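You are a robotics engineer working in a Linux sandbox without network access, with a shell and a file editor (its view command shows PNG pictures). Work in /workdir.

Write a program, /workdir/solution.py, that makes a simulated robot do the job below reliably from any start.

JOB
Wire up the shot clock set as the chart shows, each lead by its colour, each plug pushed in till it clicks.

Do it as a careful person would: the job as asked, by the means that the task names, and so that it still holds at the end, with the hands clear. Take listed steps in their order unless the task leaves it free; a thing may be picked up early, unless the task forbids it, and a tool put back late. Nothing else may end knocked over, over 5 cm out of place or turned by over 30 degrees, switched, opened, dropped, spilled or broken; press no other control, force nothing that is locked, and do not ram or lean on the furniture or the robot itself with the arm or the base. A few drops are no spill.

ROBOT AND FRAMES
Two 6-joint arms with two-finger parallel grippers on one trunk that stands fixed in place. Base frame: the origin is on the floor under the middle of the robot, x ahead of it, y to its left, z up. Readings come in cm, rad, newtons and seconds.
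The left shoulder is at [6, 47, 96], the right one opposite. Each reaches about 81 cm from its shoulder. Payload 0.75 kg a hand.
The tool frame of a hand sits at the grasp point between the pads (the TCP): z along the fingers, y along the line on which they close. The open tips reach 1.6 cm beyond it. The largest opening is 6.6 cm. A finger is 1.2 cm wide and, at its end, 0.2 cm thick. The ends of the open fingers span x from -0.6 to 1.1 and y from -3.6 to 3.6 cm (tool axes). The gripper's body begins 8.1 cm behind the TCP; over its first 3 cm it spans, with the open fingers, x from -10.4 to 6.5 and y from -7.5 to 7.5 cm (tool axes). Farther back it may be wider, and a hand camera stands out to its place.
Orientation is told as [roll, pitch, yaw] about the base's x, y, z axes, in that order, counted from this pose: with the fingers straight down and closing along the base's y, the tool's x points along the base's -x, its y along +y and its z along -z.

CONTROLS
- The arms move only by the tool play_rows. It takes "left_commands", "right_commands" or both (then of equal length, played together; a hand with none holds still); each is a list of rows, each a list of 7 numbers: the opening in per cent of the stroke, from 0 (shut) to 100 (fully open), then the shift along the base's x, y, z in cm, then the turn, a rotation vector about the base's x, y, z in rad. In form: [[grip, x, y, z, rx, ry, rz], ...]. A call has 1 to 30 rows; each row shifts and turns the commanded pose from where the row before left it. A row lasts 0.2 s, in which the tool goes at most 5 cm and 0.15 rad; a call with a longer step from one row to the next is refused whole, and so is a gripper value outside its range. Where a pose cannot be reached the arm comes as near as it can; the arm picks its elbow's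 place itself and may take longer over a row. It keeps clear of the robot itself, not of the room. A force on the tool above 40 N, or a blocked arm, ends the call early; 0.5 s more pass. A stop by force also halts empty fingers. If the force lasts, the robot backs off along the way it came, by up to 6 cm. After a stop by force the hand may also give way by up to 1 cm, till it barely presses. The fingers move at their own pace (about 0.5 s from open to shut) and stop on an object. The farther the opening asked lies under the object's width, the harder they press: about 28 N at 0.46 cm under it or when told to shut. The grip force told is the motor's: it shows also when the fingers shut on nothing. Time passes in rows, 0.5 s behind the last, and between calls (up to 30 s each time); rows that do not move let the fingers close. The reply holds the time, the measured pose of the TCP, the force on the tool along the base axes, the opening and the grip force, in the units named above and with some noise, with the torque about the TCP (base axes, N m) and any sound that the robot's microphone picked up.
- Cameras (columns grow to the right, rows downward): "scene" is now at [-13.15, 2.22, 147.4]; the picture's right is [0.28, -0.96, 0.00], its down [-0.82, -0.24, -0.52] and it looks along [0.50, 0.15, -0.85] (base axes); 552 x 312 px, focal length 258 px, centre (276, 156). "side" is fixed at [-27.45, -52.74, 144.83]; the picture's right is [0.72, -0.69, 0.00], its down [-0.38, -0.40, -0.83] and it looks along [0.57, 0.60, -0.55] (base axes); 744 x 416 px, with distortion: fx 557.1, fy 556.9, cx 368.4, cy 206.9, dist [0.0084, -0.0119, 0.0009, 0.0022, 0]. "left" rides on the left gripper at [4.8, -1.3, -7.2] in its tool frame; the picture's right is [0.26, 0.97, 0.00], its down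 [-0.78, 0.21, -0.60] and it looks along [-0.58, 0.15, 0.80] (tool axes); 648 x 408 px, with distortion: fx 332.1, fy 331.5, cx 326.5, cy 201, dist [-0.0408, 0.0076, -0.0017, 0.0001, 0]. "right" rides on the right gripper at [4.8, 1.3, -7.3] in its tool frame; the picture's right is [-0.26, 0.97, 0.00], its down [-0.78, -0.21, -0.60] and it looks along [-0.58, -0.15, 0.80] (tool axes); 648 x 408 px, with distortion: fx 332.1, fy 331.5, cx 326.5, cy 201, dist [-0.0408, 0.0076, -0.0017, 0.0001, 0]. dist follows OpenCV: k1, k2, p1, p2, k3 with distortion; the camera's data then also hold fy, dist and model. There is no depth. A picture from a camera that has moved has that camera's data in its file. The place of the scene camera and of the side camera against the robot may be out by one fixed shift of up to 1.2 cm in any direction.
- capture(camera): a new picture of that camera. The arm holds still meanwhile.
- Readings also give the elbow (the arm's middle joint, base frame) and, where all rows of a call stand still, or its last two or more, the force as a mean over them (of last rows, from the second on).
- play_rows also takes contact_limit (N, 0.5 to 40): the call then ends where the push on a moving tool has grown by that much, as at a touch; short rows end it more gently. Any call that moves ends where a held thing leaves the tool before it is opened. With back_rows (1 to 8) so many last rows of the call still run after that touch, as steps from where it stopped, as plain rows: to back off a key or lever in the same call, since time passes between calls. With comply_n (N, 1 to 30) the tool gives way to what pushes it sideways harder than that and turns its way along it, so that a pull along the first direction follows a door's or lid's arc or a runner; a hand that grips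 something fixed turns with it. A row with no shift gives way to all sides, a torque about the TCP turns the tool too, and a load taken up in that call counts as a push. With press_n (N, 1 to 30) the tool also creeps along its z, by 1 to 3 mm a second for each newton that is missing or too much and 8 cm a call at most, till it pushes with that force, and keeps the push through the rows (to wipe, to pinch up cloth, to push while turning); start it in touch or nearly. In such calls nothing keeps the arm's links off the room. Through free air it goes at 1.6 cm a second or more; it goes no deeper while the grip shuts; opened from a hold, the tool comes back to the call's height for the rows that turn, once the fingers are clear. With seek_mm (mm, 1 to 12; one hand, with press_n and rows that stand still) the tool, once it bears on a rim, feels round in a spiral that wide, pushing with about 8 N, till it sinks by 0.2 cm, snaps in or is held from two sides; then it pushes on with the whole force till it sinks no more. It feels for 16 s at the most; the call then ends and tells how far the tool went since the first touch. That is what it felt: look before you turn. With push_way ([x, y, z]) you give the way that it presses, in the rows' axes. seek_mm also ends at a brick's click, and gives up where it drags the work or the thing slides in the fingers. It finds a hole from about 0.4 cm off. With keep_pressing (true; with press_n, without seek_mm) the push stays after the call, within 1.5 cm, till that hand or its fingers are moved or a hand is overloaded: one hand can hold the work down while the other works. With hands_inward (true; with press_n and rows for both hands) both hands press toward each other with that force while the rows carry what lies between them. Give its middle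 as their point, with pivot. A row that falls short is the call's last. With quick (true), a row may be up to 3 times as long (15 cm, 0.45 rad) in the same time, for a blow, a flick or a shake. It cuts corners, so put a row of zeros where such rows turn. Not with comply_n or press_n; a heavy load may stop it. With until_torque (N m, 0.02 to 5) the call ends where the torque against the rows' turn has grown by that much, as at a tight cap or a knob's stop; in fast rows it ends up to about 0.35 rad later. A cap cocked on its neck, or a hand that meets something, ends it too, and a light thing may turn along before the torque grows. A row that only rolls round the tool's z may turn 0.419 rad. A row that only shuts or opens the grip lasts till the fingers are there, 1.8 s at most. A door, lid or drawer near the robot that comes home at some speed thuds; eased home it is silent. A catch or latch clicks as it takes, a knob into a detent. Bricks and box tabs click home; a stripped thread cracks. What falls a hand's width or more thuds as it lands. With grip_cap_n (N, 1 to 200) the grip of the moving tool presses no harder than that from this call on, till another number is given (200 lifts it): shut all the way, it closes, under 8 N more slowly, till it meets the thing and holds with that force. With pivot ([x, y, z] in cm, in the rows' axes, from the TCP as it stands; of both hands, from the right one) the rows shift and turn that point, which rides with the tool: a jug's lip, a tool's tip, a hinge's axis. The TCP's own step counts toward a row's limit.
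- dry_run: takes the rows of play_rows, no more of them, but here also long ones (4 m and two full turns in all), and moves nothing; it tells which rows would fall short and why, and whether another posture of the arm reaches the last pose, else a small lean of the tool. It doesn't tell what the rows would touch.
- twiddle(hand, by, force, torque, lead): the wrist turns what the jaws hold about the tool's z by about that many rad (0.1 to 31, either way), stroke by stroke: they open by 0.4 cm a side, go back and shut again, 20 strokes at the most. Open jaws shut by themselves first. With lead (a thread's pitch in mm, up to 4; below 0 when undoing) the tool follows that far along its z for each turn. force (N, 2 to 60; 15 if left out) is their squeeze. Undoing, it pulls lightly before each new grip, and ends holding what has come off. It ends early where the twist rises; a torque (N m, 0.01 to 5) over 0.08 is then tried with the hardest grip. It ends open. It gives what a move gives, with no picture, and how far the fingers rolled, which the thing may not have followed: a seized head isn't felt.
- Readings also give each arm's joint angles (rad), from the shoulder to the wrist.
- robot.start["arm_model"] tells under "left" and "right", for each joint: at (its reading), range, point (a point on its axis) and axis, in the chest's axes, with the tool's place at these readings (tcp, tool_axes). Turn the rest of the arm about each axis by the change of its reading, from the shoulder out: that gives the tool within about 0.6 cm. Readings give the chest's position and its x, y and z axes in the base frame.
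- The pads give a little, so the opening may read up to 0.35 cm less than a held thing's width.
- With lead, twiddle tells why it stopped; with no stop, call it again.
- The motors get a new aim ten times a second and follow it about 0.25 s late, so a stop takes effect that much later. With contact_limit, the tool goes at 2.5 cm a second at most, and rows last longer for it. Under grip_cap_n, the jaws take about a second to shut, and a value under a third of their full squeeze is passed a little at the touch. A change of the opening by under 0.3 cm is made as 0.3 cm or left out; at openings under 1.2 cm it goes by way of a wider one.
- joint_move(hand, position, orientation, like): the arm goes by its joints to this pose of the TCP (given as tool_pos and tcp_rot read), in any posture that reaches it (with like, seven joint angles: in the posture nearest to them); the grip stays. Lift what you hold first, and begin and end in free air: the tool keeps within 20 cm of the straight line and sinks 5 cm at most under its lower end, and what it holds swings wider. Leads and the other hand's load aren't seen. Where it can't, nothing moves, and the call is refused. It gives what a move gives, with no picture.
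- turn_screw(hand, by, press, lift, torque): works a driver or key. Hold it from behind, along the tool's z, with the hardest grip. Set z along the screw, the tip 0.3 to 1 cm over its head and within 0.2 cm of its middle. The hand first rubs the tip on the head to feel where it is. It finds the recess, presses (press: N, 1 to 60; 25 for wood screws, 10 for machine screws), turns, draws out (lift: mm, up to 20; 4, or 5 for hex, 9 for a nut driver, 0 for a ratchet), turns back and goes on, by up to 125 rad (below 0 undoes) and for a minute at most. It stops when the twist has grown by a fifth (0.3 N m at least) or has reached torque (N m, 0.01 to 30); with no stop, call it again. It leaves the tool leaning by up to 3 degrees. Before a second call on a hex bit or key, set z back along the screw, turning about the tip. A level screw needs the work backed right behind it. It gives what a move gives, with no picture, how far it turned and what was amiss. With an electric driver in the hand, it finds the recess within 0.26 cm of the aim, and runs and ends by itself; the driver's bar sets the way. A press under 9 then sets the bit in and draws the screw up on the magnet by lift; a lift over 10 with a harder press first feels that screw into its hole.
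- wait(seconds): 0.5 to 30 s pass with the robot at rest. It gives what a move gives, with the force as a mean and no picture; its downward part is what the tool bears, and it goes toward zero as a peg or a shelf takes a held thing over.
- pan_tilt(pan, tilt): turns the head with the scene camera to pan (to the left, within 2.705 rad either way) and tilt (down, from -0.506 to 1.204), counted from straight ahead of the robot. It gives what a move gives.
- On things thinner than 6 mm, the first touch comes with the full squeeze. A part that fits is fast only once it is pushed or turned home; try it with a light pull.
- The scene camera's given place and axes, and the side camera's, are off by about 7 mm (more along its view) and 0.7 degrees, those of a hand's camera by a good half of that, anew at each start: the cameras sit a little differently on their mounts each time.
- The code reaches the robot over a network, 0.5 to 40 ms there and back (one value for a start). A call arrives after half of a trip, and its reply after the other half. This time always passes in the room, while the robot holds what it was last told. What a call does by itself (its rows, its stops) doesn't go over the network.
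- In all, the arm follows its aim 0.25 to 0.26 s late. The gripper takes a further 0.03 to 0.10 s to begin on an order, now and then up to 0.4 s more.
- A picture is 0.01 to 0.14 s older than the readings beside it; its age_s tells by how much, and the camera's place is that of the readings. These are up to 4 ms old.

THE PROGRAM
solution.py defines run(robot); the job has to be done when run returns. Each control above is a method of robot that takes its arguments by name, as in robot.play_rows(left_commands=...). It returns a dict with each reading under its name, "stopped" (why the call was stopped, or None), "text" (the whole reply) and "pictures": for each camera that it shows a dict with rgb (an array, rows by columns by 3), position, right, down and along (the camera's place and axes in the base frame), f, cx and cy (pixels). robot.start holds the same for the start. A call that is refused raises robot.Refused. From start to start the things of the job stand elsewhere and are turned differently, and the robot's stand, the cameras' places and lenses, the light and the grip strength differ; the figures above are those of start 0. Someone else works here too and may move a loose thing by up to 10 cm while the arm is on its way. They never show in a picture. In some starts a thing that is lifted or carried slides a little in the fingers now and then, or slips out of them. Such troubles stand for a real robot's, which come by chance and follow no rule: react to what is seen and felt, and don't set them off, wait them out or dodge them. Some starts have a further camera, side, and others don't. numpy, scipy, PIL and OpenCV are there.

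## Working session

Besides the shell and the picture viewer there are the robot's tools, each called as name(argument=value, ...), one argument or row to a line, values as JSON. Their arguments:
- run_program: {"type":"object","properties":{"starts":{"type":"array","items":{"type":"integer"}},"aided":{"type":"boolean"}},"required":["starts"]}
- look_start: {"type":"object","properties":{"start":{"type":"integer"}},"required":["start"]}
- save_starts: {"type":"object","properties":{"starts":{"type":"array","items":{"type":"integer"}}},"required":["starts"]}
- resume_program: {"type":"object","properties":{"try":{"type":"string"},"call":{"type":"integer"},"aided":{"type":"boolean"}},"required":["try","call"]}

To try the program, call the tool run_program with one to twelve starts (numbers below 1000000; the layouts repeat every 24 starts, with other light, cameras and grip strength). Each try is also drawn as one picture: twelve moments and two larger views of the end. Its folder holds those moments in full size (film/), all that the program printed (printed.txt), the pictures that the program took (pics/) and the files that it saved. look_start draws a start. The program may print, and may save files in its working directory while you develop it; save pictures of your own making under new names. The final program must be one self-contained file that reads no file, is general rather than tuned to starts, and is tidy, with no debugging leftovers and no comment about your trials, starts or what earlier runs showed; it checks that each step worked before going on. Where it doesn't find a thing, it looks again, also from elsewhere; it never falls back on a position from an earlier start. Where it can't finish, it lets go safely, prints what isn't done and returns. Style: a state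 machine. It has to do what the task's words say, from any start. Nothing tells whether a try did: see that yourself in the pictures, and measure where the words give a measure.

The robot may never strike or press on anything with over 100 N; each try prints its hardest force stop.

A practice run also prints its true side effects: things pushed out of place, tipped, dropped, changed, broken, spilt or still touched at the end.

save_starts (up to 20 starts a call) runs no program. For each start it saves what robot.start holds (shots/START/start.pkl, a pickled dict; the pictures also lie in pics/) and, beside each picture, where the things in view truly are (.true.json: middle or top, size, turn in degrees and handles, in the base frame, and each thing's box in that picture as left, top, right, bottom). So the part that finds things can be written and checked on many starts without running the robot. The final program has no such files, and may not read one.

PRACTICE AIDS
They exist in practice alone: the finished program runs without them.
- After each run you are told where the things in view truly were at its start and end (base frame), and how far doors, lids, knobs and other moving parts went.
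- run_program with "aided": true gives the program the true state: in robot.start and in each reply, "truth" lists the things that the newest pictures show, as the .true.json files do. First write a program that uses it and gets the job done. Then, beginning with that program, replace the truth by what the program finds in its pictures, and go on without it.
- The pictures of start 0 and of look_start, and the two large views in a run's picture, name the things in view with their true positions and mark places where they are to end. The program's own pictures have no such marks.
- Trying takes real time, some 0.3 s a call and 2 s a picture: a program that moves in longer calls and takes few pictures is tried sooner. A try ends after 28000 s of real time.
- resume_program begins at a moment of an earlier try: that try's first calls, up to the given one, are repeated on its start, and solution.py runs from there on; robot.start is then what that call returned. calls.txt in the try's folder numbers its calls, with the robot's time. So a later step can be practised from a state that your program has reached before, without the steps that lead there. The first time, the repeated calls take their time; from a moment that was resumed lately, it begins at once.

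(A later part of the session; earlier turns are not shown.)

View /workdir/dev/side0.png

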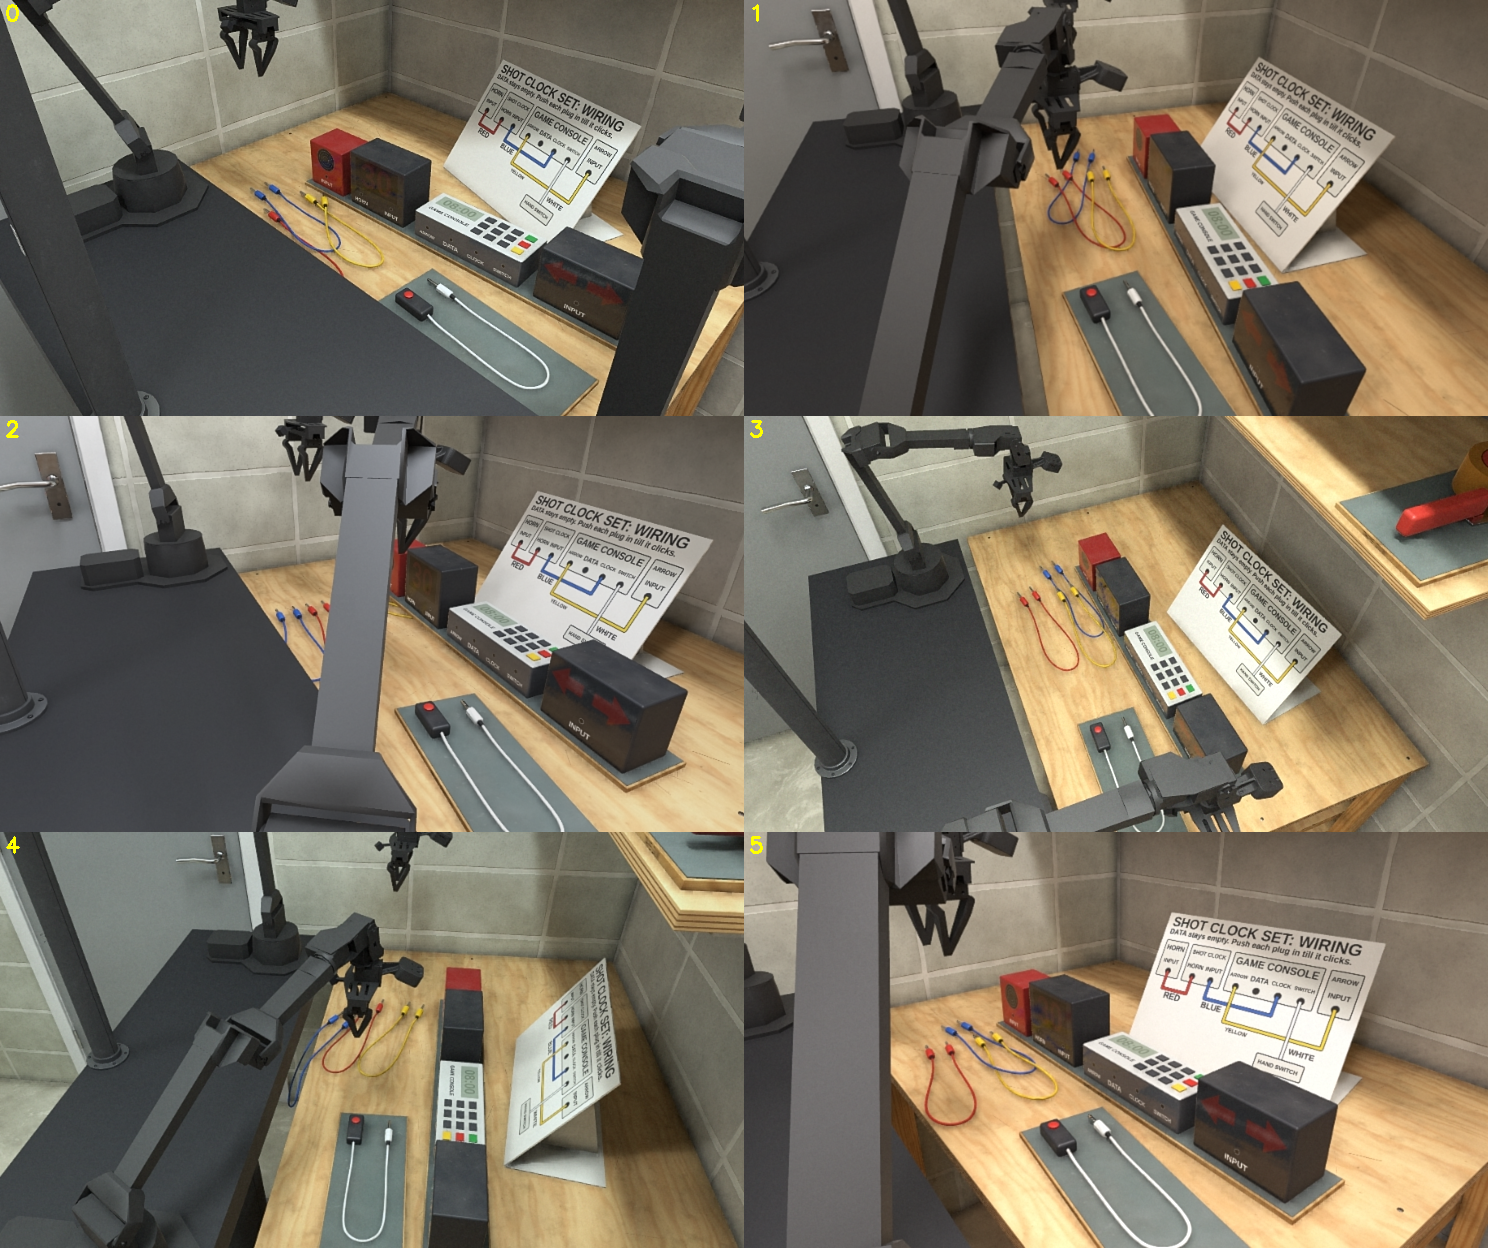

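View /workdir/dev/scene0.png

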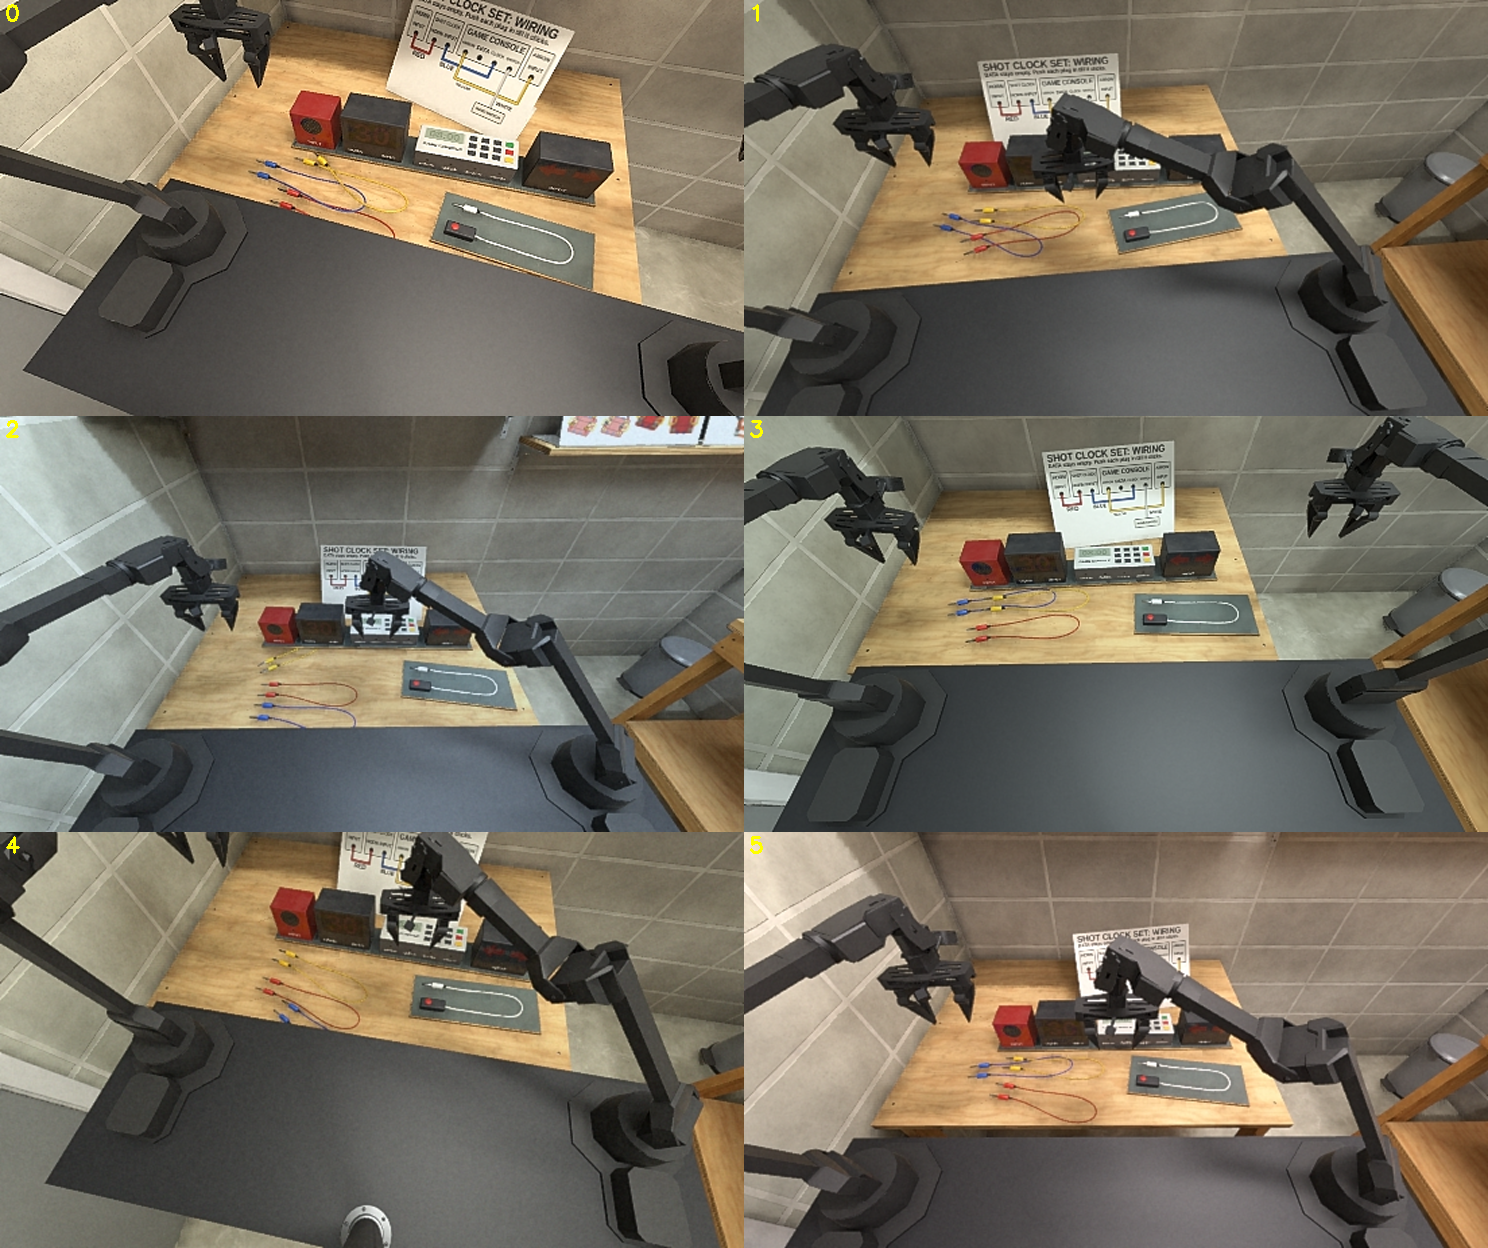

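```bash
cd /workdir; cat > dev/m.py <<'E'
import pickle, numpy as np, cv2, json
def st(i): return pickle.load(open(f'/workdir/shots/{i}/start.pkl','rb'))
def proj(p,X):
    d=np.array(X)-p['position']; return np.array([p['cx']+p['f']*d@p['right']/(d@p['along']),p['cy']+p['f']*d@p['down']/(d@p['along'])])
ims=[]
for i in range(24):
    s=st(i)
    t={}
    allt=[]
    for c in s['pictures']:
        for th in json.load(open(f'shots/{i}/pics/000_{c}.true.json'))['things']:
            key=(th['name'],tuple(th['centre']))
            if key not in t: t[key]=th
    print(i,list(s['pictures']),s['left_tool_pos'],s['right_tool_pos'],s['head pan, tilt'], s['pictures']['scene']['position'], s['pictures']['scene']['f'], s['pictures']['left']['f'],s['pictures']['left']['rgb'].shape)
    print('    ',' | '.join(f"{k[0][:6]} {th['centre']} {th.get('yaw')}" for k,th in sorted(t.items()) if 'lead' not in k[0] and 'plug' not in k[0]))
    print('    ',' | '.join(f"{k[0][:1]} {th['centre']} {th.get('yaw')}" for k,th in sorted(t.items()) if 'plug' in k[0]))
E
python3 dev/m.py
```

```text
0 ['scene', 'right', 'left', 'side'] [28.26, 39.59, 108.13] [39.46, -46.85, 103.45] [0.286, 1.023] [-13.15   2.22 147.4 ] 257.9 332.1 (408, 648, 3)
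     game h [47.8, 37.1, 79.8] -87.0 | hand s [30.9, -17.4, 73.5] -93.0 | posses [50.8, -25.8, 79.8] -87.0 | shot c [48.6, 21.2, 80.8] -87.0
     b [30.4, 47.3, 73.7] 26.0 | b [34.4, 47.1, 73.7] -22.0 | r [23.5, 37.7, 73.7] 7.0 | r [27.5, 37.5, 73.7] -2.0 | w [35.1, -5.6, 74.8] -3.0 | y [38.0, 37.6, 73.7] 74.0 | y [39.9, 34.1, 73.8] -51.0
1 ['scene', 'right', 'left', 'side'] [35.47, 36.1, 103.76] [28.61, 3.55, 97.53] [-0.087, 0.927] [-12.12  -0.76 148.19] 230.2 332.1 (408, 648, 3)
     game c [55.8, -7.1, 77.3] -92.0 | game h [57.1, 32.3, 79.8] -92.0 | hand s [31.4, -10.1, 75.3] -82.0 | hand s [36.5, -21.5, 73.5] -82.0 | shot c [56.5, 16.4, 80.8] -92.0
     b [39.4, 43.6, 73.7] -48.0 | b [43.1, 42.1, 73.7] -115.0 | r [31.1, 33.0, 73.7] -167.0 | r [34.8, 34.4, 74.2] 129.0 | w [38.3, -9.1, 74.8] 8.0 | y [40.5, 33.0, 73.7] 83.0 | y [44.5, 32.8, 73.7] 101.0
2 ['scene', 'right', 'left', 'side'] [33.88, 36.98, 105.13] [35.24, -1.21, 100.25] [-0.005, 0.78] [-1.1110e+01 -6.0000e-02  1.4953e+02] 190.2 332.1 (408, 648, 3)
     game c [57.9, -4.9, 77.5] -91.0 | game h [58.5, 34.4, 80.3] -93.0 | hand s [34.9, -15.8, 75.3] -98.0 | shot c [58.1, 18.2, 81.2] -93.0 | shot c [58.0, 1.6, 73.8] -91.0
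     b [25.1, 33.8, 73.7] 8.0 | b [29.1, 33.6, 73.7] 13.0 | r [32.8, 33.6, 73.7] 11.0 | r [36.8, 33.7, 73.7] 9.0 | w [41.8, -16.7, 74.8] -8.0 | y [43.2, 35.9, 73.7] 33.0 | y [46.4, 37.8, 73.7] -146.0
3 ['scene', 'right', 'left', 'side'] [34.91, 46.07, 101.61] [39.51, -47.0, 103.51] [-0.007, 0.984] [-1.2520e+01 -6.0000e-02  1.4771e+02] 221.1 332.1 (408, 648, 3)
     game h [54.5, 39.3, 79.8] -88.0 | hand s [38.4, -23.8, 73.5] -92.0 | posses [57.1, -23.6, 79.8] -88.0 | shot c [55.2, 23.4, 80.8] -88.0
     b [39.7, 46.8, 73.8] 13.0 | b [43.8, 47.7, 73.7] 2.0 | r [30.3, 38.8, 73.7] 21.0 | r [34.2, 39.6, 73.7] 24.0 | w [42.3, -11.9, 74.8] -2.0 | y [41.1, 36.7, 73.7] 35.0 | y [45.4, 37.1, 73.7] 6.0
4 ['scene', 'right', 'left', 'side'] [39.43, 44.31, 108.26] [35.25, 0.64, 97.54] [0.187, 1.103] [-13.63   1.34 146.79] 224.6 332.1 (408, 648, 3)
     game c [56.5, -2.0, 77.3] -91.0 | game h [57.2, 37.5, 79.8] -91.0 | hand s [35.1, -7.6, 75.3] -88.0 | hand s [39.0, -19.4, 73.5] -88.0 | shot c [56.7, 4.5, 73.5] -91.0
     b [24.2, 32.8, 73.7] -30.0 | b [28.0, 31.4, 73.7] -24.0 | r [31.6, 40.2, 73.8] -9.0 | r [35.6, 39.5, 73.7] -10.0 | w [42.1, -7.3, 74.8] 2.0 | y [42.8, 39.2, 73.7] -3.0 | y [46.7, 38.2, 73.7] -5.0
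5 ['scene', 'right', 'left', 'side'] [31.34, 32.11, 109.81] [28.87, -0.23, 104.64] [-0.005, 0.836] [-1.146e+01 -5.000e-02  1.490e+02] 215.5 332.1 (408, 648, 3)
     game c [58.9, -6.9, 77.3] -89.0 | game h [58.1, 32.6, 79.8] -89.0 | hand s [38.9, -9.9, 75.3] -97.0 | hand s [40.8, -22.3, 73.5] -97.0 | shot c [58.3, 16.6, 80.8] -89.0
     b [42.0, 42.3, 73.7] -174.0 | b [46.0, 42.9, 73.7] 179.0 | r [34.5, 33.6, 73.7] 1.0 | r [38.5, 33.0, 73.7] 5.0 | w [45.8, -10.8, 74.8] -7.0 | y [45.0, 32.5, 73.7] 121.0 | y [48.9, 32.3, 73.7] 174.0
6 ['scene', 'right', 'left', 'side'] [32.11, 34.97, 107.01] [28.67, 1.93, 97.6] [0.202, 1.045] [-13.16   1.55 147.23] 233.4 332.1 (408, 648, 3)
     game c [51.8, -2.2, 77.3] -89.0 | game h [50.7, 37.2, 79.8] -89.0 | hand s [31.1, -9.9, 75.3] -91.0 | hand s [34.4, -21.9, 73.5] -91.0 | shot c [51.1, 21.2, 80.8] -89.0 | shot c [51.7, 4.3, 73.5] -89.0
     b [23.5, 35.4, 73.7] 36.0 | r [28.2, 37.3, 73.8] 0.0 | r [32.1, 37.3, 73.8] 0.0 | w [38.1, -10.0, 74.8] -1.0 | y [36.2, 39.5, 73.7] 171.0 | y [40.1, 38.8, 73.7] 168.0
7 ['scene', 'right', 'left', 'side'] [31.45, 34.5, 102.43] [28.78, 0.14, 99.87] [0.367, 1.011] [-13.25   2.85 147.49] 217.3 332.1 (408, 648, 3)
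     game c [55.1, 0.8, 77.3] -87.0 | game h [52.8, 40.3, 79.8] -87.0 | hand s [33.2, -8.8, 75.3] -91.0 | hand s [36.4, -20.8, 73.5] -91.0 | shot c [53.6, 24.3, 80.8] -87.0
     b [24.5, 36.8, 73.7] 9.0 | b [28.5, 36.8, 73.7] 13.0 | r [32.7, 31.8, 73.7] 10.0 | r [36.7, 31.8, 73.7] 16.0 | w [40.2, -8.9, 74.8] -1.0 | y [40.3, 37.7, 73.7] 37.0 | y [44.3, 37.8, 73.7] 170.0
8 ['scene', 'right', 'left', 'side'] [40.06, 41.92, 103.42] [28.66, 1.07, 97.54] [-0.091, 0.876] [-11.76  -0.81 148.63] 225.3 332.1 (408, 648, 3)
     game c [53.4, -3.7, 77.3] -89.0 | game h [52.4, 35.8, 79.8] -89.0 | hand s [31.6, -8.9, 75.3] -85.0 | hand s [36.1, -20.5, 73.5] -86.0 | shot c [52.7, 19.8, 80.8] -89.0
     b [24.9, 27.2, 73.7] 171.0 | b [28.8, 28.0, 73.7] 26.0 | r [32.8, 37.0, 73.7] -43.0 | r [36.8, 36.6, 73.7] 5.0 | w [38.6, -8.3, 74.8] 4.0 | y [40.1, 32.3, 73.7] 46.0 | y [44.1, 32.3, 73.7] 30.0
9 ['scene', 'right', 'left', 'side'] [30.6, 35.98, 101.79] [35.23, -0.38, 97.55] [-0.188, 0.892] [-12.    -1.67 148.49] 204.9 332.1 (408, 648, 3)
     game c [55.1, -3.1, 77.3] -92.0 | hand s [32.9, -11.7, 75.3] -86.0 | hand s [37.3, -23.4, 73.5] -86.0 | shot c [55.8, 20.4, 80.8] -92.0 | shot c [55.4, 3.4, 73.5] -92.0
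     b [25.5, 35.6, 73.7] 156.0 | b [29.4, 36.3, 73.7] 138.0 | r [33.3, 32.3, 73.7] -28.0 | r [37.4, 32.3, 73.7] 18.0 | w [39.9, -11.2, 74.8] 4.0 | y [40.8, 35.4, 73.7] 14.0 | y [44.8, 35.7, 73.7] 11.0
10 ['scene', 'right', 'left', 'side'] [39.8, 33.98, 102.12] [35.15, -1.98, 97.59] [-0.145, 1.059] [-13.21  -1.1  147.12] 201.1 332.1 (408, 648, 3)
     game c [60.0, -6.9, 77.3] -92.0 | game h [61.1, 32.6, 79.8] -92.0 | hand s [38.9, -12.3, 75.3] -94.0 | hand s [41.5, -24.5, 73.5] -94.0 | shot c [60.6, 16.6, 80.8] -92.0
     b [29.5, 28.0, 73.7] -20.0 | b [33.5, 27.0, 73.7] -14.0 | r [37.9, 31.5, 73.7] 8.0 | r [41.9, 31.6, 73.7] 12.0 | w [45.9, -12.8, 74.8] -4.0 | y [45.8, 31.1, 73.7] -5.0 | y [49.8, 30.9, 73.7] 6.0
11 ['scene', 'right', 'left', 'side'] [33.03, 34.86, 101.3] [35.27, -0.12, 97.57] [0.075, 0.894] [-11.88   0.67 148.47] 244.1 332.1 (408, 648, 3)
     game c [53.9, -3.2, 77.3] -92.0 | game h [54.8, 36.2, 79.8] -92.0 | hand s [31.2, -12.5, 75.3] -88.0 | shot c [54.4, 20.2, 80.8] -92.0 | shot c [54.2, 3.2, 73.5] -92.0
     b [25.3, 30.1, 73.7] 15.0 | b [29.3, 30.5, 73.7] 21.0 | r [33.0, 31.2, 73.7] -173.0 | r [37.0, 31.1, 73.7] 176.0 | w [38.2, -12.3, 74.8] 2.0 | y [40.5, 33.7, 73.7] 67.0 | y [44.5, 33.7, 73.7] 110.0
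12 ['scene', 'right', 'left', 'side'] [32.0, 38.55, 106.45] [39.52, -46.92, 103.46] [0.075, 0.904] [-11.94   0.66 148.39] 220.4 332.1 (408, 648, 3)
     game h [47.6, 39.3, 79.8] -88.0 | hand s [29.5, -18.4, 73.5] -99.0 | posses [49.7, -23.7, 79.8] -88.0 | shot c [48.1, 23.3, 80.8] -88.0
     b [24.7, 35.6, 73.7] -8.0 | r [28.3, 37.3, 73.7] 177.0 | r [32.3, 37.3, 73.7] 178.0 | w [34.9, -7.1, 74.8] -9.0 | y [35.1, 37.3, 73.7] -22.0 | y [39.1, 37.3, 73.7] 12.0
13 ['scene', 'right', 'left', 'side'] [36.49, 44.8, 101.06] [28.71, 2.13, 97.59] [0.26, 0.951] [-12.56   2.17 147.98] 248.1 332.1 (408, 648, 3)
     game c [56.7, -4.8, 77.3] -89.0 | game h [55.5, 34.7, 79.8] -89.0 | hand s [33.7, -8.1, 75.3] -83.0 | hand s [38.6, -19.6, 73.5] -83.0 | shot c [55.9, 18.7, 80.8] -89.0
     b [24.4, 34.3, 73.7] 163.0 | b [28.4, 35.0, 73.7] 151.0 | r [32.9, 31.7, 73.7] -4.0 | r [36.9, 31.5, 73.7] -4.0 | w [40.7, -7.3, 74.8] 7.0 | y [40.9, 33.7, 73.7] 169.0 | y [44.8, 32.9, 73.7] 166.0
14 ['scene', 'right', 'left', 'side'] [36.62, 37.82, 102.66] [28.78, -0.89, 103.79] [-0.003, 0.841] [-1.1480e+01 -4.0000e-02  1.4896e+02] 228.7 332.1 (408, 648, 3)
     game c [53.5, -6.0, 77.3] -89.0 | game h [52.8, 33.5, 79.8] -89.0 | hand s [28.8, -12.2, 75.3] -88.0 | hand s [32.7, -24.1, 73.5] -88.0 | shot c [53.0, 17.5, 80.8] -89.0
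     b [24.7, 27.8, 73.7] 21.0 | b [28.6, 28.5, 73.7] 27.0 | r [32.9, 33.5, 73.7] 153.0 | r [36.9, 33.7, 73.7] -178.0 | w [35.8, -12.0, 74.8] 2.0 | y [40.7, 36.1, 73.7] 43.0 | y [44.7, 36.2, 73.7] 164.0
15 ['scene', 'right', 'left', 'side'] [38.34, 30.97, 105.38] [35.25, 0.01, 97.5] [-0.18, 0.955] [-12.43  -1.5  147.95] 218.0 332.1 (408, 648, 3)
     game c [57.3, -7.4, 77.3] -91.0 | game h [58.0, 32.1, 79.8] -91.0 | hand s [34.3, -18.1, 75.3] -89.0 | shot c [57.6, 16.1, 80.8] -91.0 | shot c [57.5, -0.9, 73.5] -91.0
     b [24.8, 32.0, 73.7] 17.0 | b [28.8, 32.5, 73.7] 24.0 | r [32.8, 33.2, 73.7] -66.0 | r [36.8, 33.2, 73.7] 14.0 | w [41.3, -18.0, 74.8] 1.0 | y [43.3, 34.8, 73.7] 10.0 | y [47.3, 34.8, 73.7] 8.0
16 ['scene', 'right', 'left', 'side'] [36.7, 44.68, 101.02] [35.28, 0.31, 97.48] [0.066, 1.075] [-13.28   0.49 146.99] 232.9 332.1 (408, 648, 3)
     game c [56.7, -7.2, 77.3] -92.0 | game h [57.6, 32.3, 79.8] -92.0 | hand s [36.0, -11.1, 75.3] -103.0 | shot c [57.1, 16.3, 80.8] -92.0 | shot c [57.0, -0.7, 73.5] -92.0
     b [24.5, 36.1, 73.7] 11.0 | b [28.5, 36.2, 73.7] 15.0 | r [33.1, 32.5, 73.7] 11.0 | r [37.1, 32.6, 73.7] 15.0 | w [42.8, -12.7, 74.8] -13.0 | y [42.6, 33.3, 73.7] 19.0 | y [46.6, 33.9, 73.7] 18.0
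17 ['scene', 'right', 'left', 'side'] [39.13, 35.5, 106.29] [35.29, -0.83, 99.61] [-0.136, 0.866] [-11.75  -1.23 148.73] 217.9 332.1 (408, 648, 3)
     game c [55.0, -3.9, 77.3] -90.0 | game h [54.5, 35.6, 79.8] -90.0 | hand s [35.9, -12.6, 75.3] -91.0 | shot c [54.6, 19.6, 80.8] -90.0 | shot c [55.0, 2.6, 73.5] -90.0
     b [25.1, 33.2, 73.7] -4.0 | b [29.1, 32.8, 73.7] 5.0 | r [33.3, 32.3, 73.7] 10.0 | r [37.4, 32.3, 73.7] 15.0 | w [42.9, -12.8, 74.8] -1.0 | y [41.4, 31.7, 73.7] 43.0 | y [45.3, 31.4, 73.7] 14.0
18 ['scene', 'right', 'left', 'side'] [41.57, 35.94, 101.26] [28.76, 1.76, 100.1] [-0.094, 1.028] [-12.91  -0.73 147.36] 223.9 332.1 (408, 648, 3)
     game c [53.9, -3.5, 77.3] -91.0 | game h [54.4, 36.0, 79.8] -91.0 | hand s [30.2, -12.6, 75.3] -96.0 | shot c [54.1, 20.0, 80.8] -91.0 | shot c [54.1, 3.0, 73.5] -91.0
     b [25.7, 30.8, 73.7] 8.0 | b [29.7, 30.6, 73.7] 12.0 | r [33.3, 32.3, 73.7] 16.0 | r [37.3, 32.3, 73.7] 17.0 | w [37.1, -13.3, 74.8] -6.0 | y [40.8, 32.5, 73.7] -10.0 | y [44.7, 32.2, 73.7] 5.0
19 ['scene', 'right', 'left', 'side'] [36.28, 30.34, 102.01] [34.97, -3.55, 97.59] [-0.084, 0.883] [-11.8   -0.75 148.58] 220.3 332.1 (408, 648, 3)
     game c [56.3, -5.5, 77.3] -92.0 | game h [57.1, 34.0, 79.8] -92.0 | hand s [31.9, -16.5, 75.3] -82.0 | shot c [56.7, 18.0, 80.8] -92.0 | shot c [56.5, 1.0, 73.5] -92.0
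     b [24.4, 31.4, 73.7] -32.0 | b [28.2, 29.8, 73.7] -27.0 | r [33.3, 32.3, 73.7] 10.0 | r [37.3, 32.3, 73.7] 14.0 | w [38.8, -15.5, 74.8] 8.0 | y [42.7, 33.4, 73.7] 13.0 | y [46.7, 33.6, 73.7] 11.0
20 ['scene', 'right', 'left', 'side'] [37.35, 33.12, 106.63] [35.28, -0.67, 97.54] [0.38, 1.117] [-14.13   2.62 146.69] 194.8 332.1 (408, 648, 3)
     game c [56.5, -4.2, 77.3] -92.0 | game h [57.9, 35.3, 79.8] -92.0 | hand s [31.8, -10.0, 75.3] -97.0 | hand s [33.9, -22.3, 73.5] -97.0 | shot c [56.8, 2.3, 73.5] -92.0
     b [36.7, 41.6, 73.8] 10.0 | b [40.4, 42.3, 73.8] 10.0 | r [33.3, 32.3, 73.7] 3.0 | r [37.2, 32.3, 73.8] 0.0 | w [38.8, -10.8, 74.8] -7.0 | y [41.2, 32.9, 73.8] 10.0 | y [45.1, 33.6, 73.8] 10.0
21 ['scene', 'right', 'left', 'side'] [40.56, 32.64, 103.28] [35.09, -3.37, 101.65] [0.178, 0.885] [-11.93   1.58 148.56] 212.5 332.1 (408, 648, 3)
     game c [53.5, -10.7, 77.3] -90.0 | game h [53.3, 28.8, 79.8] -90.0 | hand s [29.4, -19.5, 75.3] -87.0 | shot c [53.3, 12.8, 80.8] -90.0 | shot c [53.5, -4.2, 73.5] -90.0
     b [25.1, 32.6, 73.7] -2.0 | b [29.1, 32.2, 73.7] 6.0 | r [33.3, 27.3, 73.7] 10.0 | r [37.3, 27.3, 73.7] 16.0 | w [36.3, -19.1, 74.8] 3.0 | y [40.8, 29.2, 73.7] 23.0 | y [44.8, 29.1, 73.7] 11.0
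22 ['scene', 'right', 'left', 'side'] [34.62, 43.33, 105.93] [35.23, -0.04, 97.56] [0.101, 0.963] [-12.41   0.85 147.88] 201.5 332.1 (408, 648, 3)
     game c [56.7, -0.9, 77.3] -89.0 | game h [56.0, 38.6, 79.8] -89.0 | hand s [36.3, -4.1, 75.3] -104.0 | hand s [36.9, -16.6, 73.5] -104.0 | shot c [56.7, 5.6, 73.5] -89.0
     b [24.6, 34.7, 73.7] 7.0 | b [28.6, 34.9, 73.7] 16.0 | r [32.0, 39.3, 73.7] 174.0 | r [36.0, 39.4, 73.7] 177.0 | w [43.1, -5.8, 74.8] -14.0 | y [42.3, 42.4, 73.7] 156.0 | y [45.9, 40.8, 73.7] 154.0
23 ['scene', 'right', 'left', 'side'] [32.81, 25.92, 110.72] [34.9, -4.83, 100.81] [-0.187, 0.819] [-11.51  -1.73 149.16] 216.3 332.1 (408, 648, 3)
     game c [56.5, -6.2, 77.3] -92.0 | hand s [36.1, -12.2, 75.3] -96.0 | hand s [38.4, -24.5, 73.5] -96.0 | shot c [57.1, 17.3, 80.8] -92.0 | shot c [56.8, 0.3, 73.5] -92.0
     b [25.7, 26.5, 73.7] 30.0 | b [29.6, 27.6, 73.7] -15.0 | r [33.3, 32.3, 73.7] 177.0 | r [37.3, 32.3, 73.7] 159.0 | w [43.1, -12.9, 74.8] -6.0 | y [43.1, 34.3, 73.7] 13.0 | y [47.1, 34.5, 73.7] 12.0
```

View /workdir/dev/side1.png

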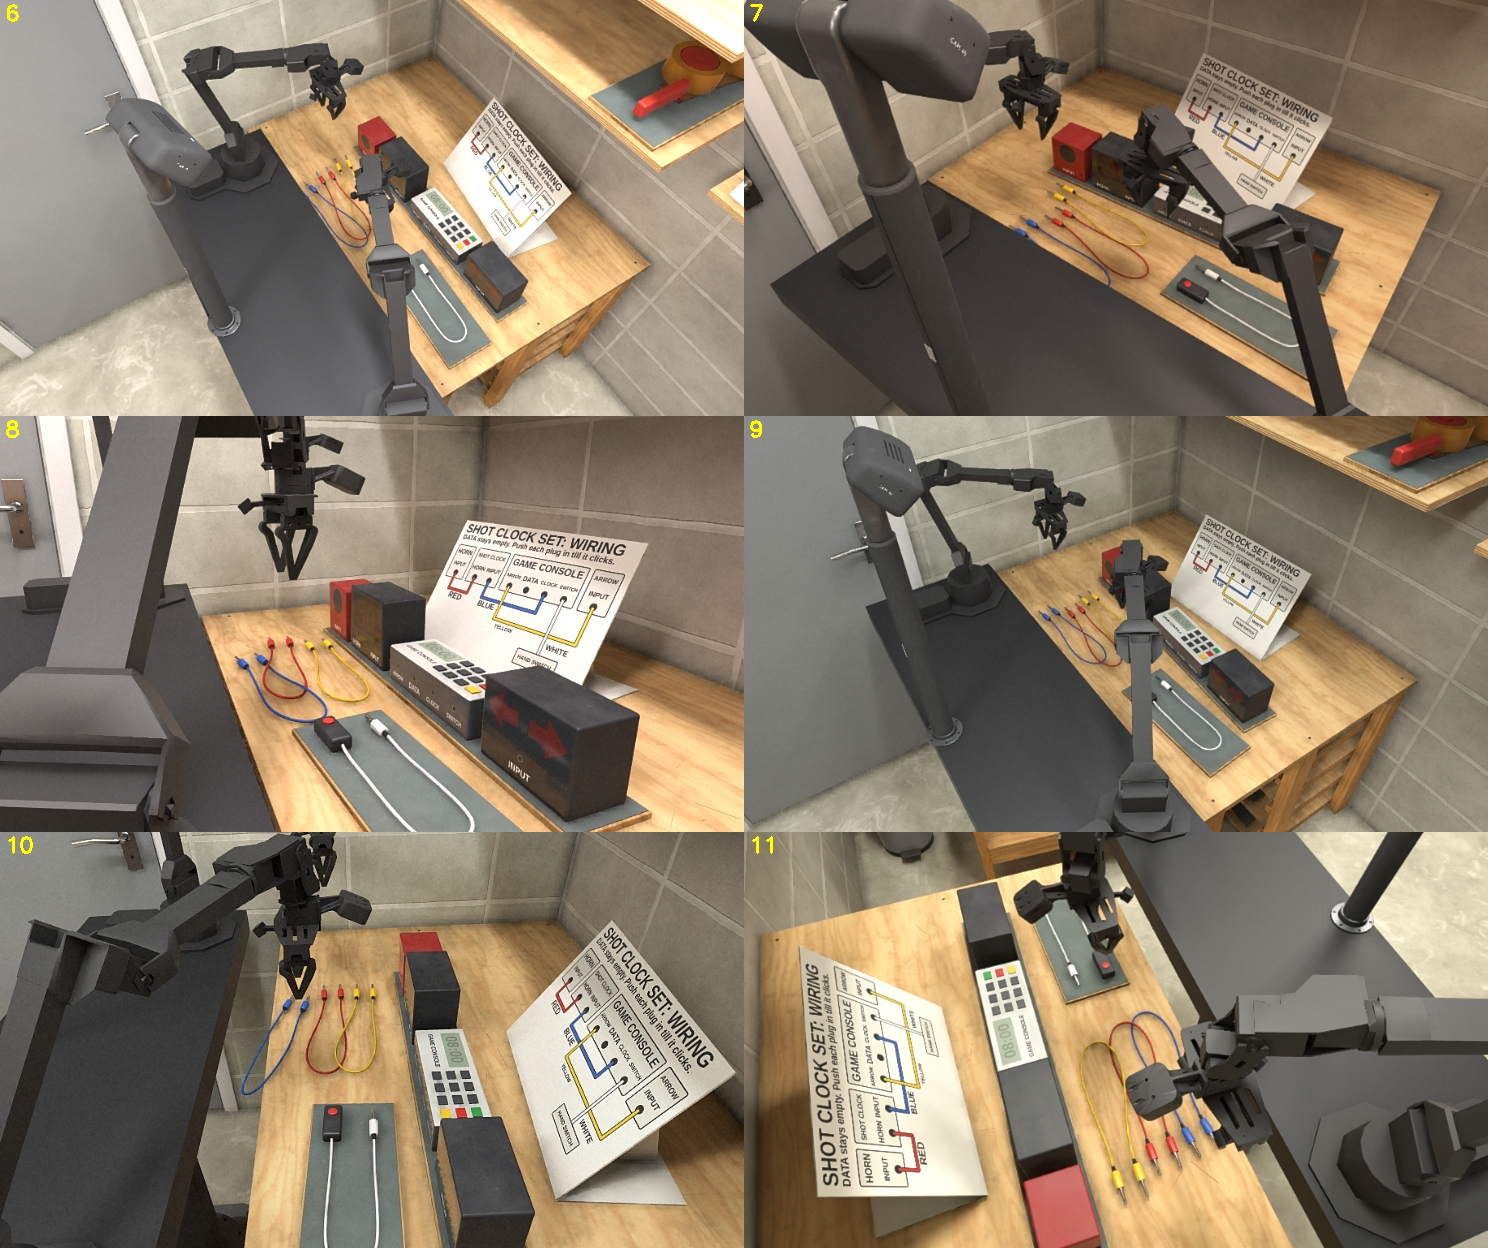

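```bash
cd /workdir; cat > dev/m2.py <<'E'
import pickle, numpy as np, cv2, json
def st(i): return pickle.load(open(f'/workdir/shots/{i}/start.pkl','rb'))
seen={}
for i in range(40):
    s=st(i)
    for c in s['pictures']:
        for th in json.load(open(f'shots/{i}/pics/000_{c}.true.json'))['things']:
            if th['name'] not in seen: seen[th['name']]=(i,th)
for k,v in seen.items(): print(v)
ims=[]
for i in range(12,24):
    p=st(i)['pictures']['side']['rgb'][:,:,::-1]
    p=cv2.resize(p,(560,313),interpolation=cv2.INTER_AREA)
    cv2.putText(p,str(i),(5,20),0,0.7,(0,255,255),2)
    ims.append(p)
cv2.imwrite('dev/a.png',np.vstack([np.hstack(ims[j:j+3]) for j in (0,3,6,9)]))
print([ (i,list(st(i)['pictures'])) for i in range(24,40) if 'side' not in st(i)['pictures']])
E
python3 dev/m2.py
```

```text
(0, {'name': 'blue lead', 'centre': [30.7, 30.5, 73.5], 'corners': [[27.4, 19.5, 73.6], [31.7, 19.2, 73.2], [34.3, 43.8, 73.7], [30.3, 44.0, 73.7]], 'top_z': 74.0, 'box': [202, 125, 272, 159]})
(0, {'name': 'blue plug', 'centre': [30.4, 47.3, 73.7], 'size': [1.4, 1.4, 7.0], 'yaw': 26.0, 'tilt': 90, 'foot_top_z': [73.0, 74.4], 'box': [184, 128, 202, 135]})
(0, {'name': 'red lead', 'centre': [23.5, 20.9, 73.4], 'corners': [[20.0, 10.0, 73.5], [24.2, 9.6, 73.2], [27.3, 34.2, 73.7], [23.3, 34.4, 73.7]], 'top_z': 73.7, 'box': [219, 147, 293, 179]})
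(0, {'name': 'red plug', 'centre': [23.5, 37.7, 73.7], 'size': [1.4, 1.4, 7.0], 'yaw': 7.0, 'tilt': 90, 'foot_top_z': [73.0, 74.4], 'box': [201, 150, 219, 158]})
(0, {'name': 'yellow lead', 'centre': [34.4, 20.3, 73.6], 'corners': [[30.3, 9.6, 73.9], [34.5, 9.1, 73.3], [37.9, 34.3, 73.7], [37.9, 34.3, 73.7]], 'top_z': 74.0, 'box': [236, 123, 303, 159]})
(0, {'name': 'yellow plug', 'centre': [39.9, 34.1, 73.8], 'size': [1.4, 1.4, 7.0], 'yaw': -51.0, 'tilt': 87, 'foot_top_z': [72.8, 74.7], 'box': [232, 114, 244, 125]})
(0, {'name': 'white lead', 'centre': [30.7, -20.2, 74.3], 'corners': [[27.8, -29.2, 74.3], [32.6, -29.5, 74.3], [34.9, -8.9, 74.8], [27.9, -8.5, 75.1]], 'top_z': 75.1, 'box': [353, 159, 425, 198]})
(0, {'name': 'white plug', 'centre': [35.1, -5.6, 74.8], 'size': [1.4, 1.4, 7.0], 'yaw': -3.0, 'tilt': 90, 'foot_top_z': [74.0, 75.5], 'box': [335, 152, 357, 160]})
(0, {'name': 'possession arrow', 'centre': [50.8, -25.8, 79.8], 'size': [16.0, 9.0, 11.5], 'yaw': -87.0, 'tilt': 0, 'foot_top_z': [74.0, 85.5], 'box': [387, 98, 456, 149]})
(0, {'name': 'game horn', 'centre': [47.8, 37.1, 79.8], 'size': [11.0, 9.0, 11.5], 'yaw': -87.0, 'tilt': 0, 'foot_top_z': [74.0, 85.5], 'box': [215, 68, 254, 113]})
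(0, {'name': 'shot clock', 'centre': [48.6, 21.2, 80.8], 'size': [16.0, 9.0, 13.5], 'yaw': -87.0, 'tilt': 0, 'foot_top_z': [74.0, 87.5], 'box': [252, 69, 306, 122]})
(0, {'name': 'hand switch board', 'centre': [30.9, -17.4, 73.5], 'size': [36.0, 15.0, 1.0], 'yaw': -93.0, 'tilt': 0, 'foot_top_z': [73.0, 74.0], 'box': [318, 143, 442, 219]})
(1, {'name': 'hand switch', 'centre': [31.4, -10.1, 75.3], 'size': [7.0, 3.2, 2.6], 'yaw': -82.0, 'tilt': 0, 'foot_top_z': [74.0, 76.6], 'box': [281, 170, 302, 182]})
(1, {'name': 'game console', 'centre': [55.8, -7.1, 77.3], 'size': [25.0, 9.5, 6.5], 'yaw': -92.0, 'tilt': 0, 'foot_top_z': [74.0, 80.5], 'box': [247, 112, 309, 139]})
(2, {'name': 'shot clock set board', 'centre': [58.0, 1.6, 73.8], 'size': [80.0, 12.0, 1.0], 'yaw': -91.0, 'tilt': 0, 'foot_top_z': [73.0, 74.6], 'box': [194, 157, 351, 176]})
[]
```

View /workdir/dev/a.png

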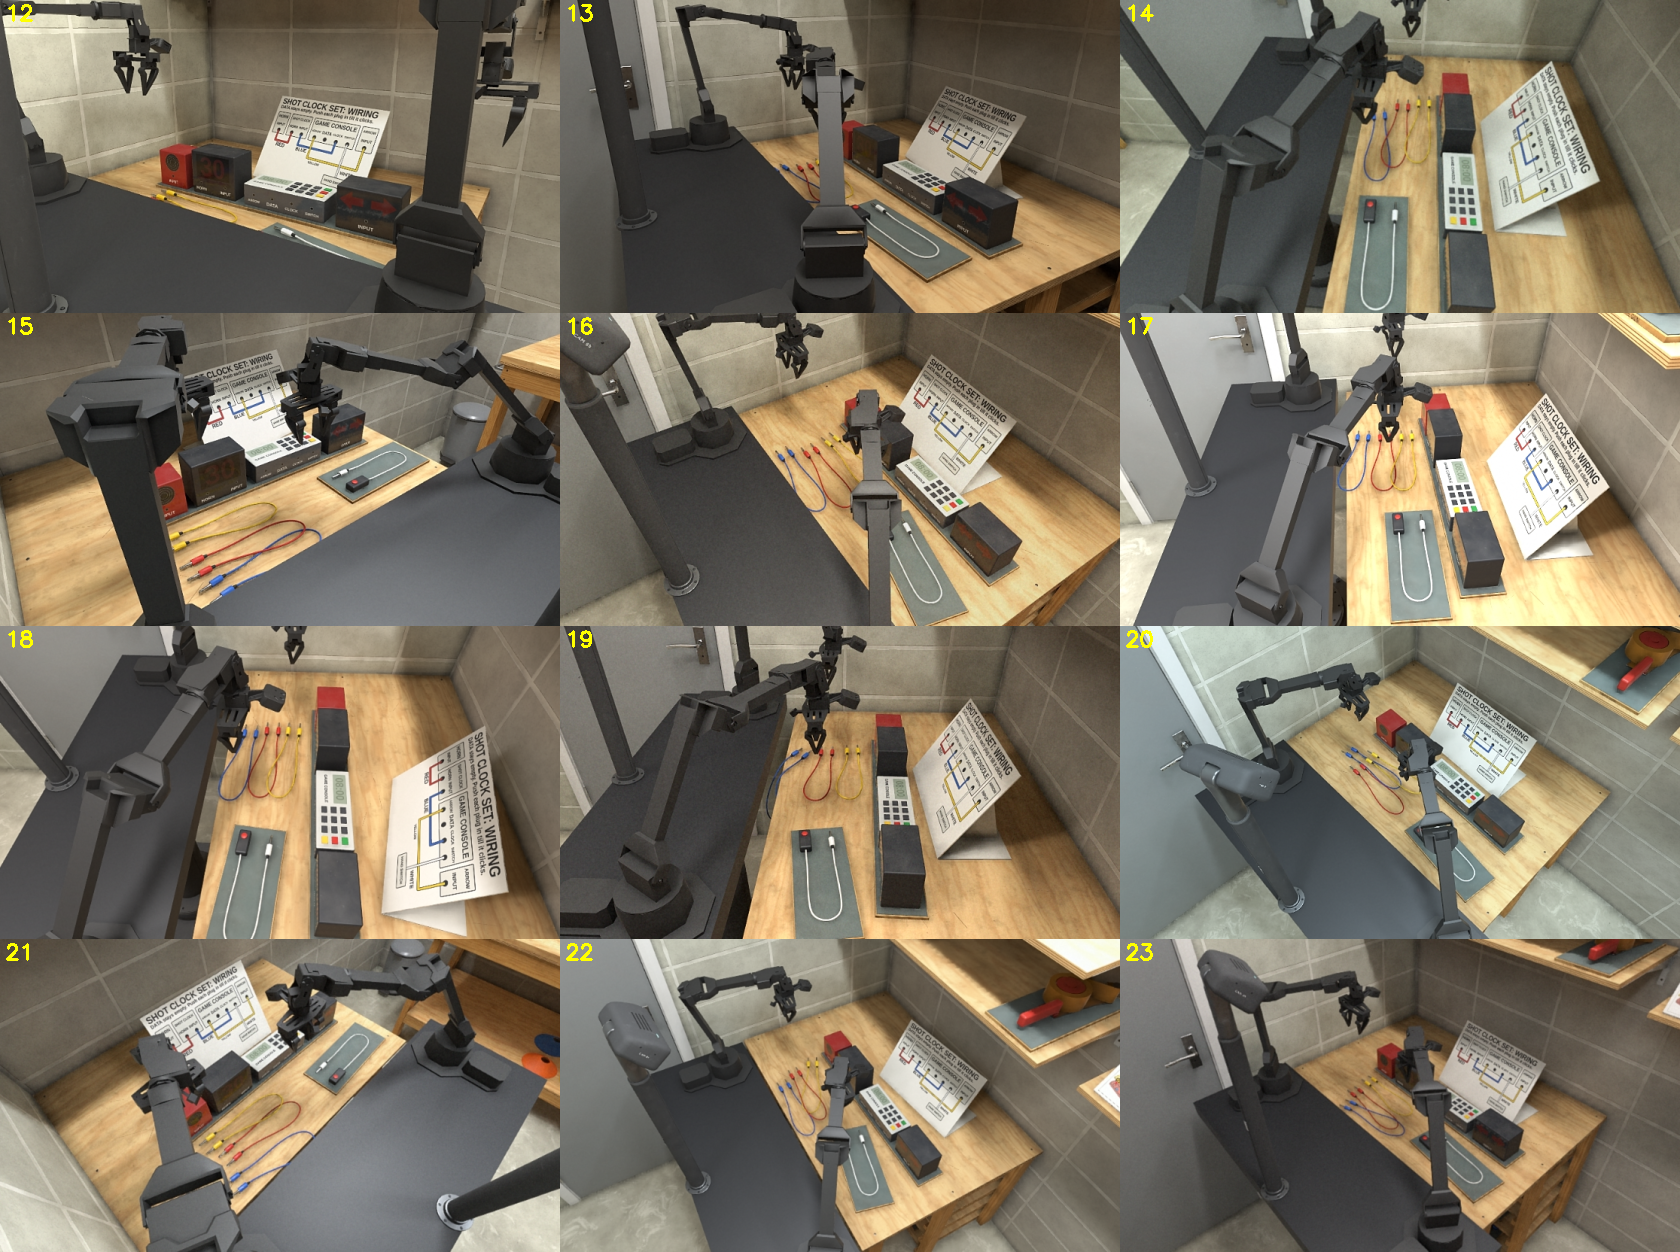

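```bash
cd /workdir; cat > dev/base.py <<'E'
import numpy as np, cv2, time, pickle
from scipy.spatial.transform import Rotation as Rot
R0=np.diag([-1.,1,-1])
def rpy2R(r): return Rot.from_euler('xyz',r).as_matrix()@R0
def R2rpy(R): return Rot.from_matrix(R@R0).as_euler('xyz')
def ori(yaw,tilt): return rpy2R([0,-np.radians(tilt),np.radians(yaw)])
class Arm:
    def __init__(s,robot,side):
        s.r=robot; s.side=side; s.upd(robot.start); s.cp=s.p.copy(); s.cR=s.R.copy(); s.g=100
    def upd(s,d):
        s.d=d; s.p=np.array(d[s.side+'_tool_pos']); s.R=rpy2R(d[s.side+'_tcp_rot']); s.F=np.array(d[s.side+'_force'])
    def go(s,p,R=None,g=None,v=4.0,w=0.13,hold=0,**kw):
        if g is not None: s.g=g
        R=s.cR if R is None else R
        dp=np.array(p,float)-s.cp; dr=Rot.from_matrix(R@s.cR.T).as_rotvec()
        n=int(max(1,np.ceil(np.linalg.norm(dp)/v),np.ceil(np.linalg.norm(dr)/w)))
        rows=[[s.g,*map(float,dp/n),*map(float,dr/n)]]*n+[[s.g,0,0,0,0,0,0]]*hold
        for k in range(0,len(rows),30):
            d=s.r.play_rows(**{s.side+'_commands':rows[k:k+30]},**kw)
        s.cp=np.array(p,float); s.cR=R; s.upd(d)
        print('go',s.side,np.round(s.cp,2),'err',np.round(s.p-s.cp,2),np.round(np.degrees(Rot.from_matrix(s.R@R.T).as_rotvec()),1),'F',s.F,'w',d[s.side+'_gripper_width'],d['stopped'],'t',d['time_s'],list(d.get('pictures',{})))
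        return d
E
cat dev/base.py > solution.py; cat >> solution.py <<'E'
def run(robot):
    L=Arm(robot,'left'); Rr=Arm(robot,'right')
    print(robot.start['truth'])
    d=L.go([38,38,92],ori(0,30))
    print(d['text']); print(d.keys())
    d=robot.capture(camera='left'); print(d['text']); print(d.keys())
    L.go([43,39,79],ori(0,30),g=25)
    d=robot.capture(camera='left')
    L.go([43,39,79],ori(0,30),g=100)
    for y in (28,19,8,0):
        L.go([44,y,79],ori(0,30))
        d=robot.capture(camera='left')
    L.go([38,20,92],ori(0,30))
    L.go([33,40,90],ori(90,30))
    d=robot.capture(camera='left')
    L.go([34.2,39,80],ori(90,30))
    d=robot.capture(camera='left')
    L.go([34.2,39,76.5],ori(90,30),g=50)
    d=robot.capture(camera='left')
    d=robot.capture(camera='side')
    L.go([34.2,39,90],ori(90,30),g=50)
    Rr.go([40,-24,92],ori(0,30))
    Rr.go([46,-24,80],ori(0,30))
    d=robot.capture(camera='right')
    Rr.go([46,-6,80],ori(0,30))
    d=robot.capture(camera='right')
    d=robot.capture(camera='side')
    print(d['truth'])
    print(robot.dry_run(right_commands=[[100,0,30,0,0,0,0]])['text'])
E
```

```text
(no output)
```

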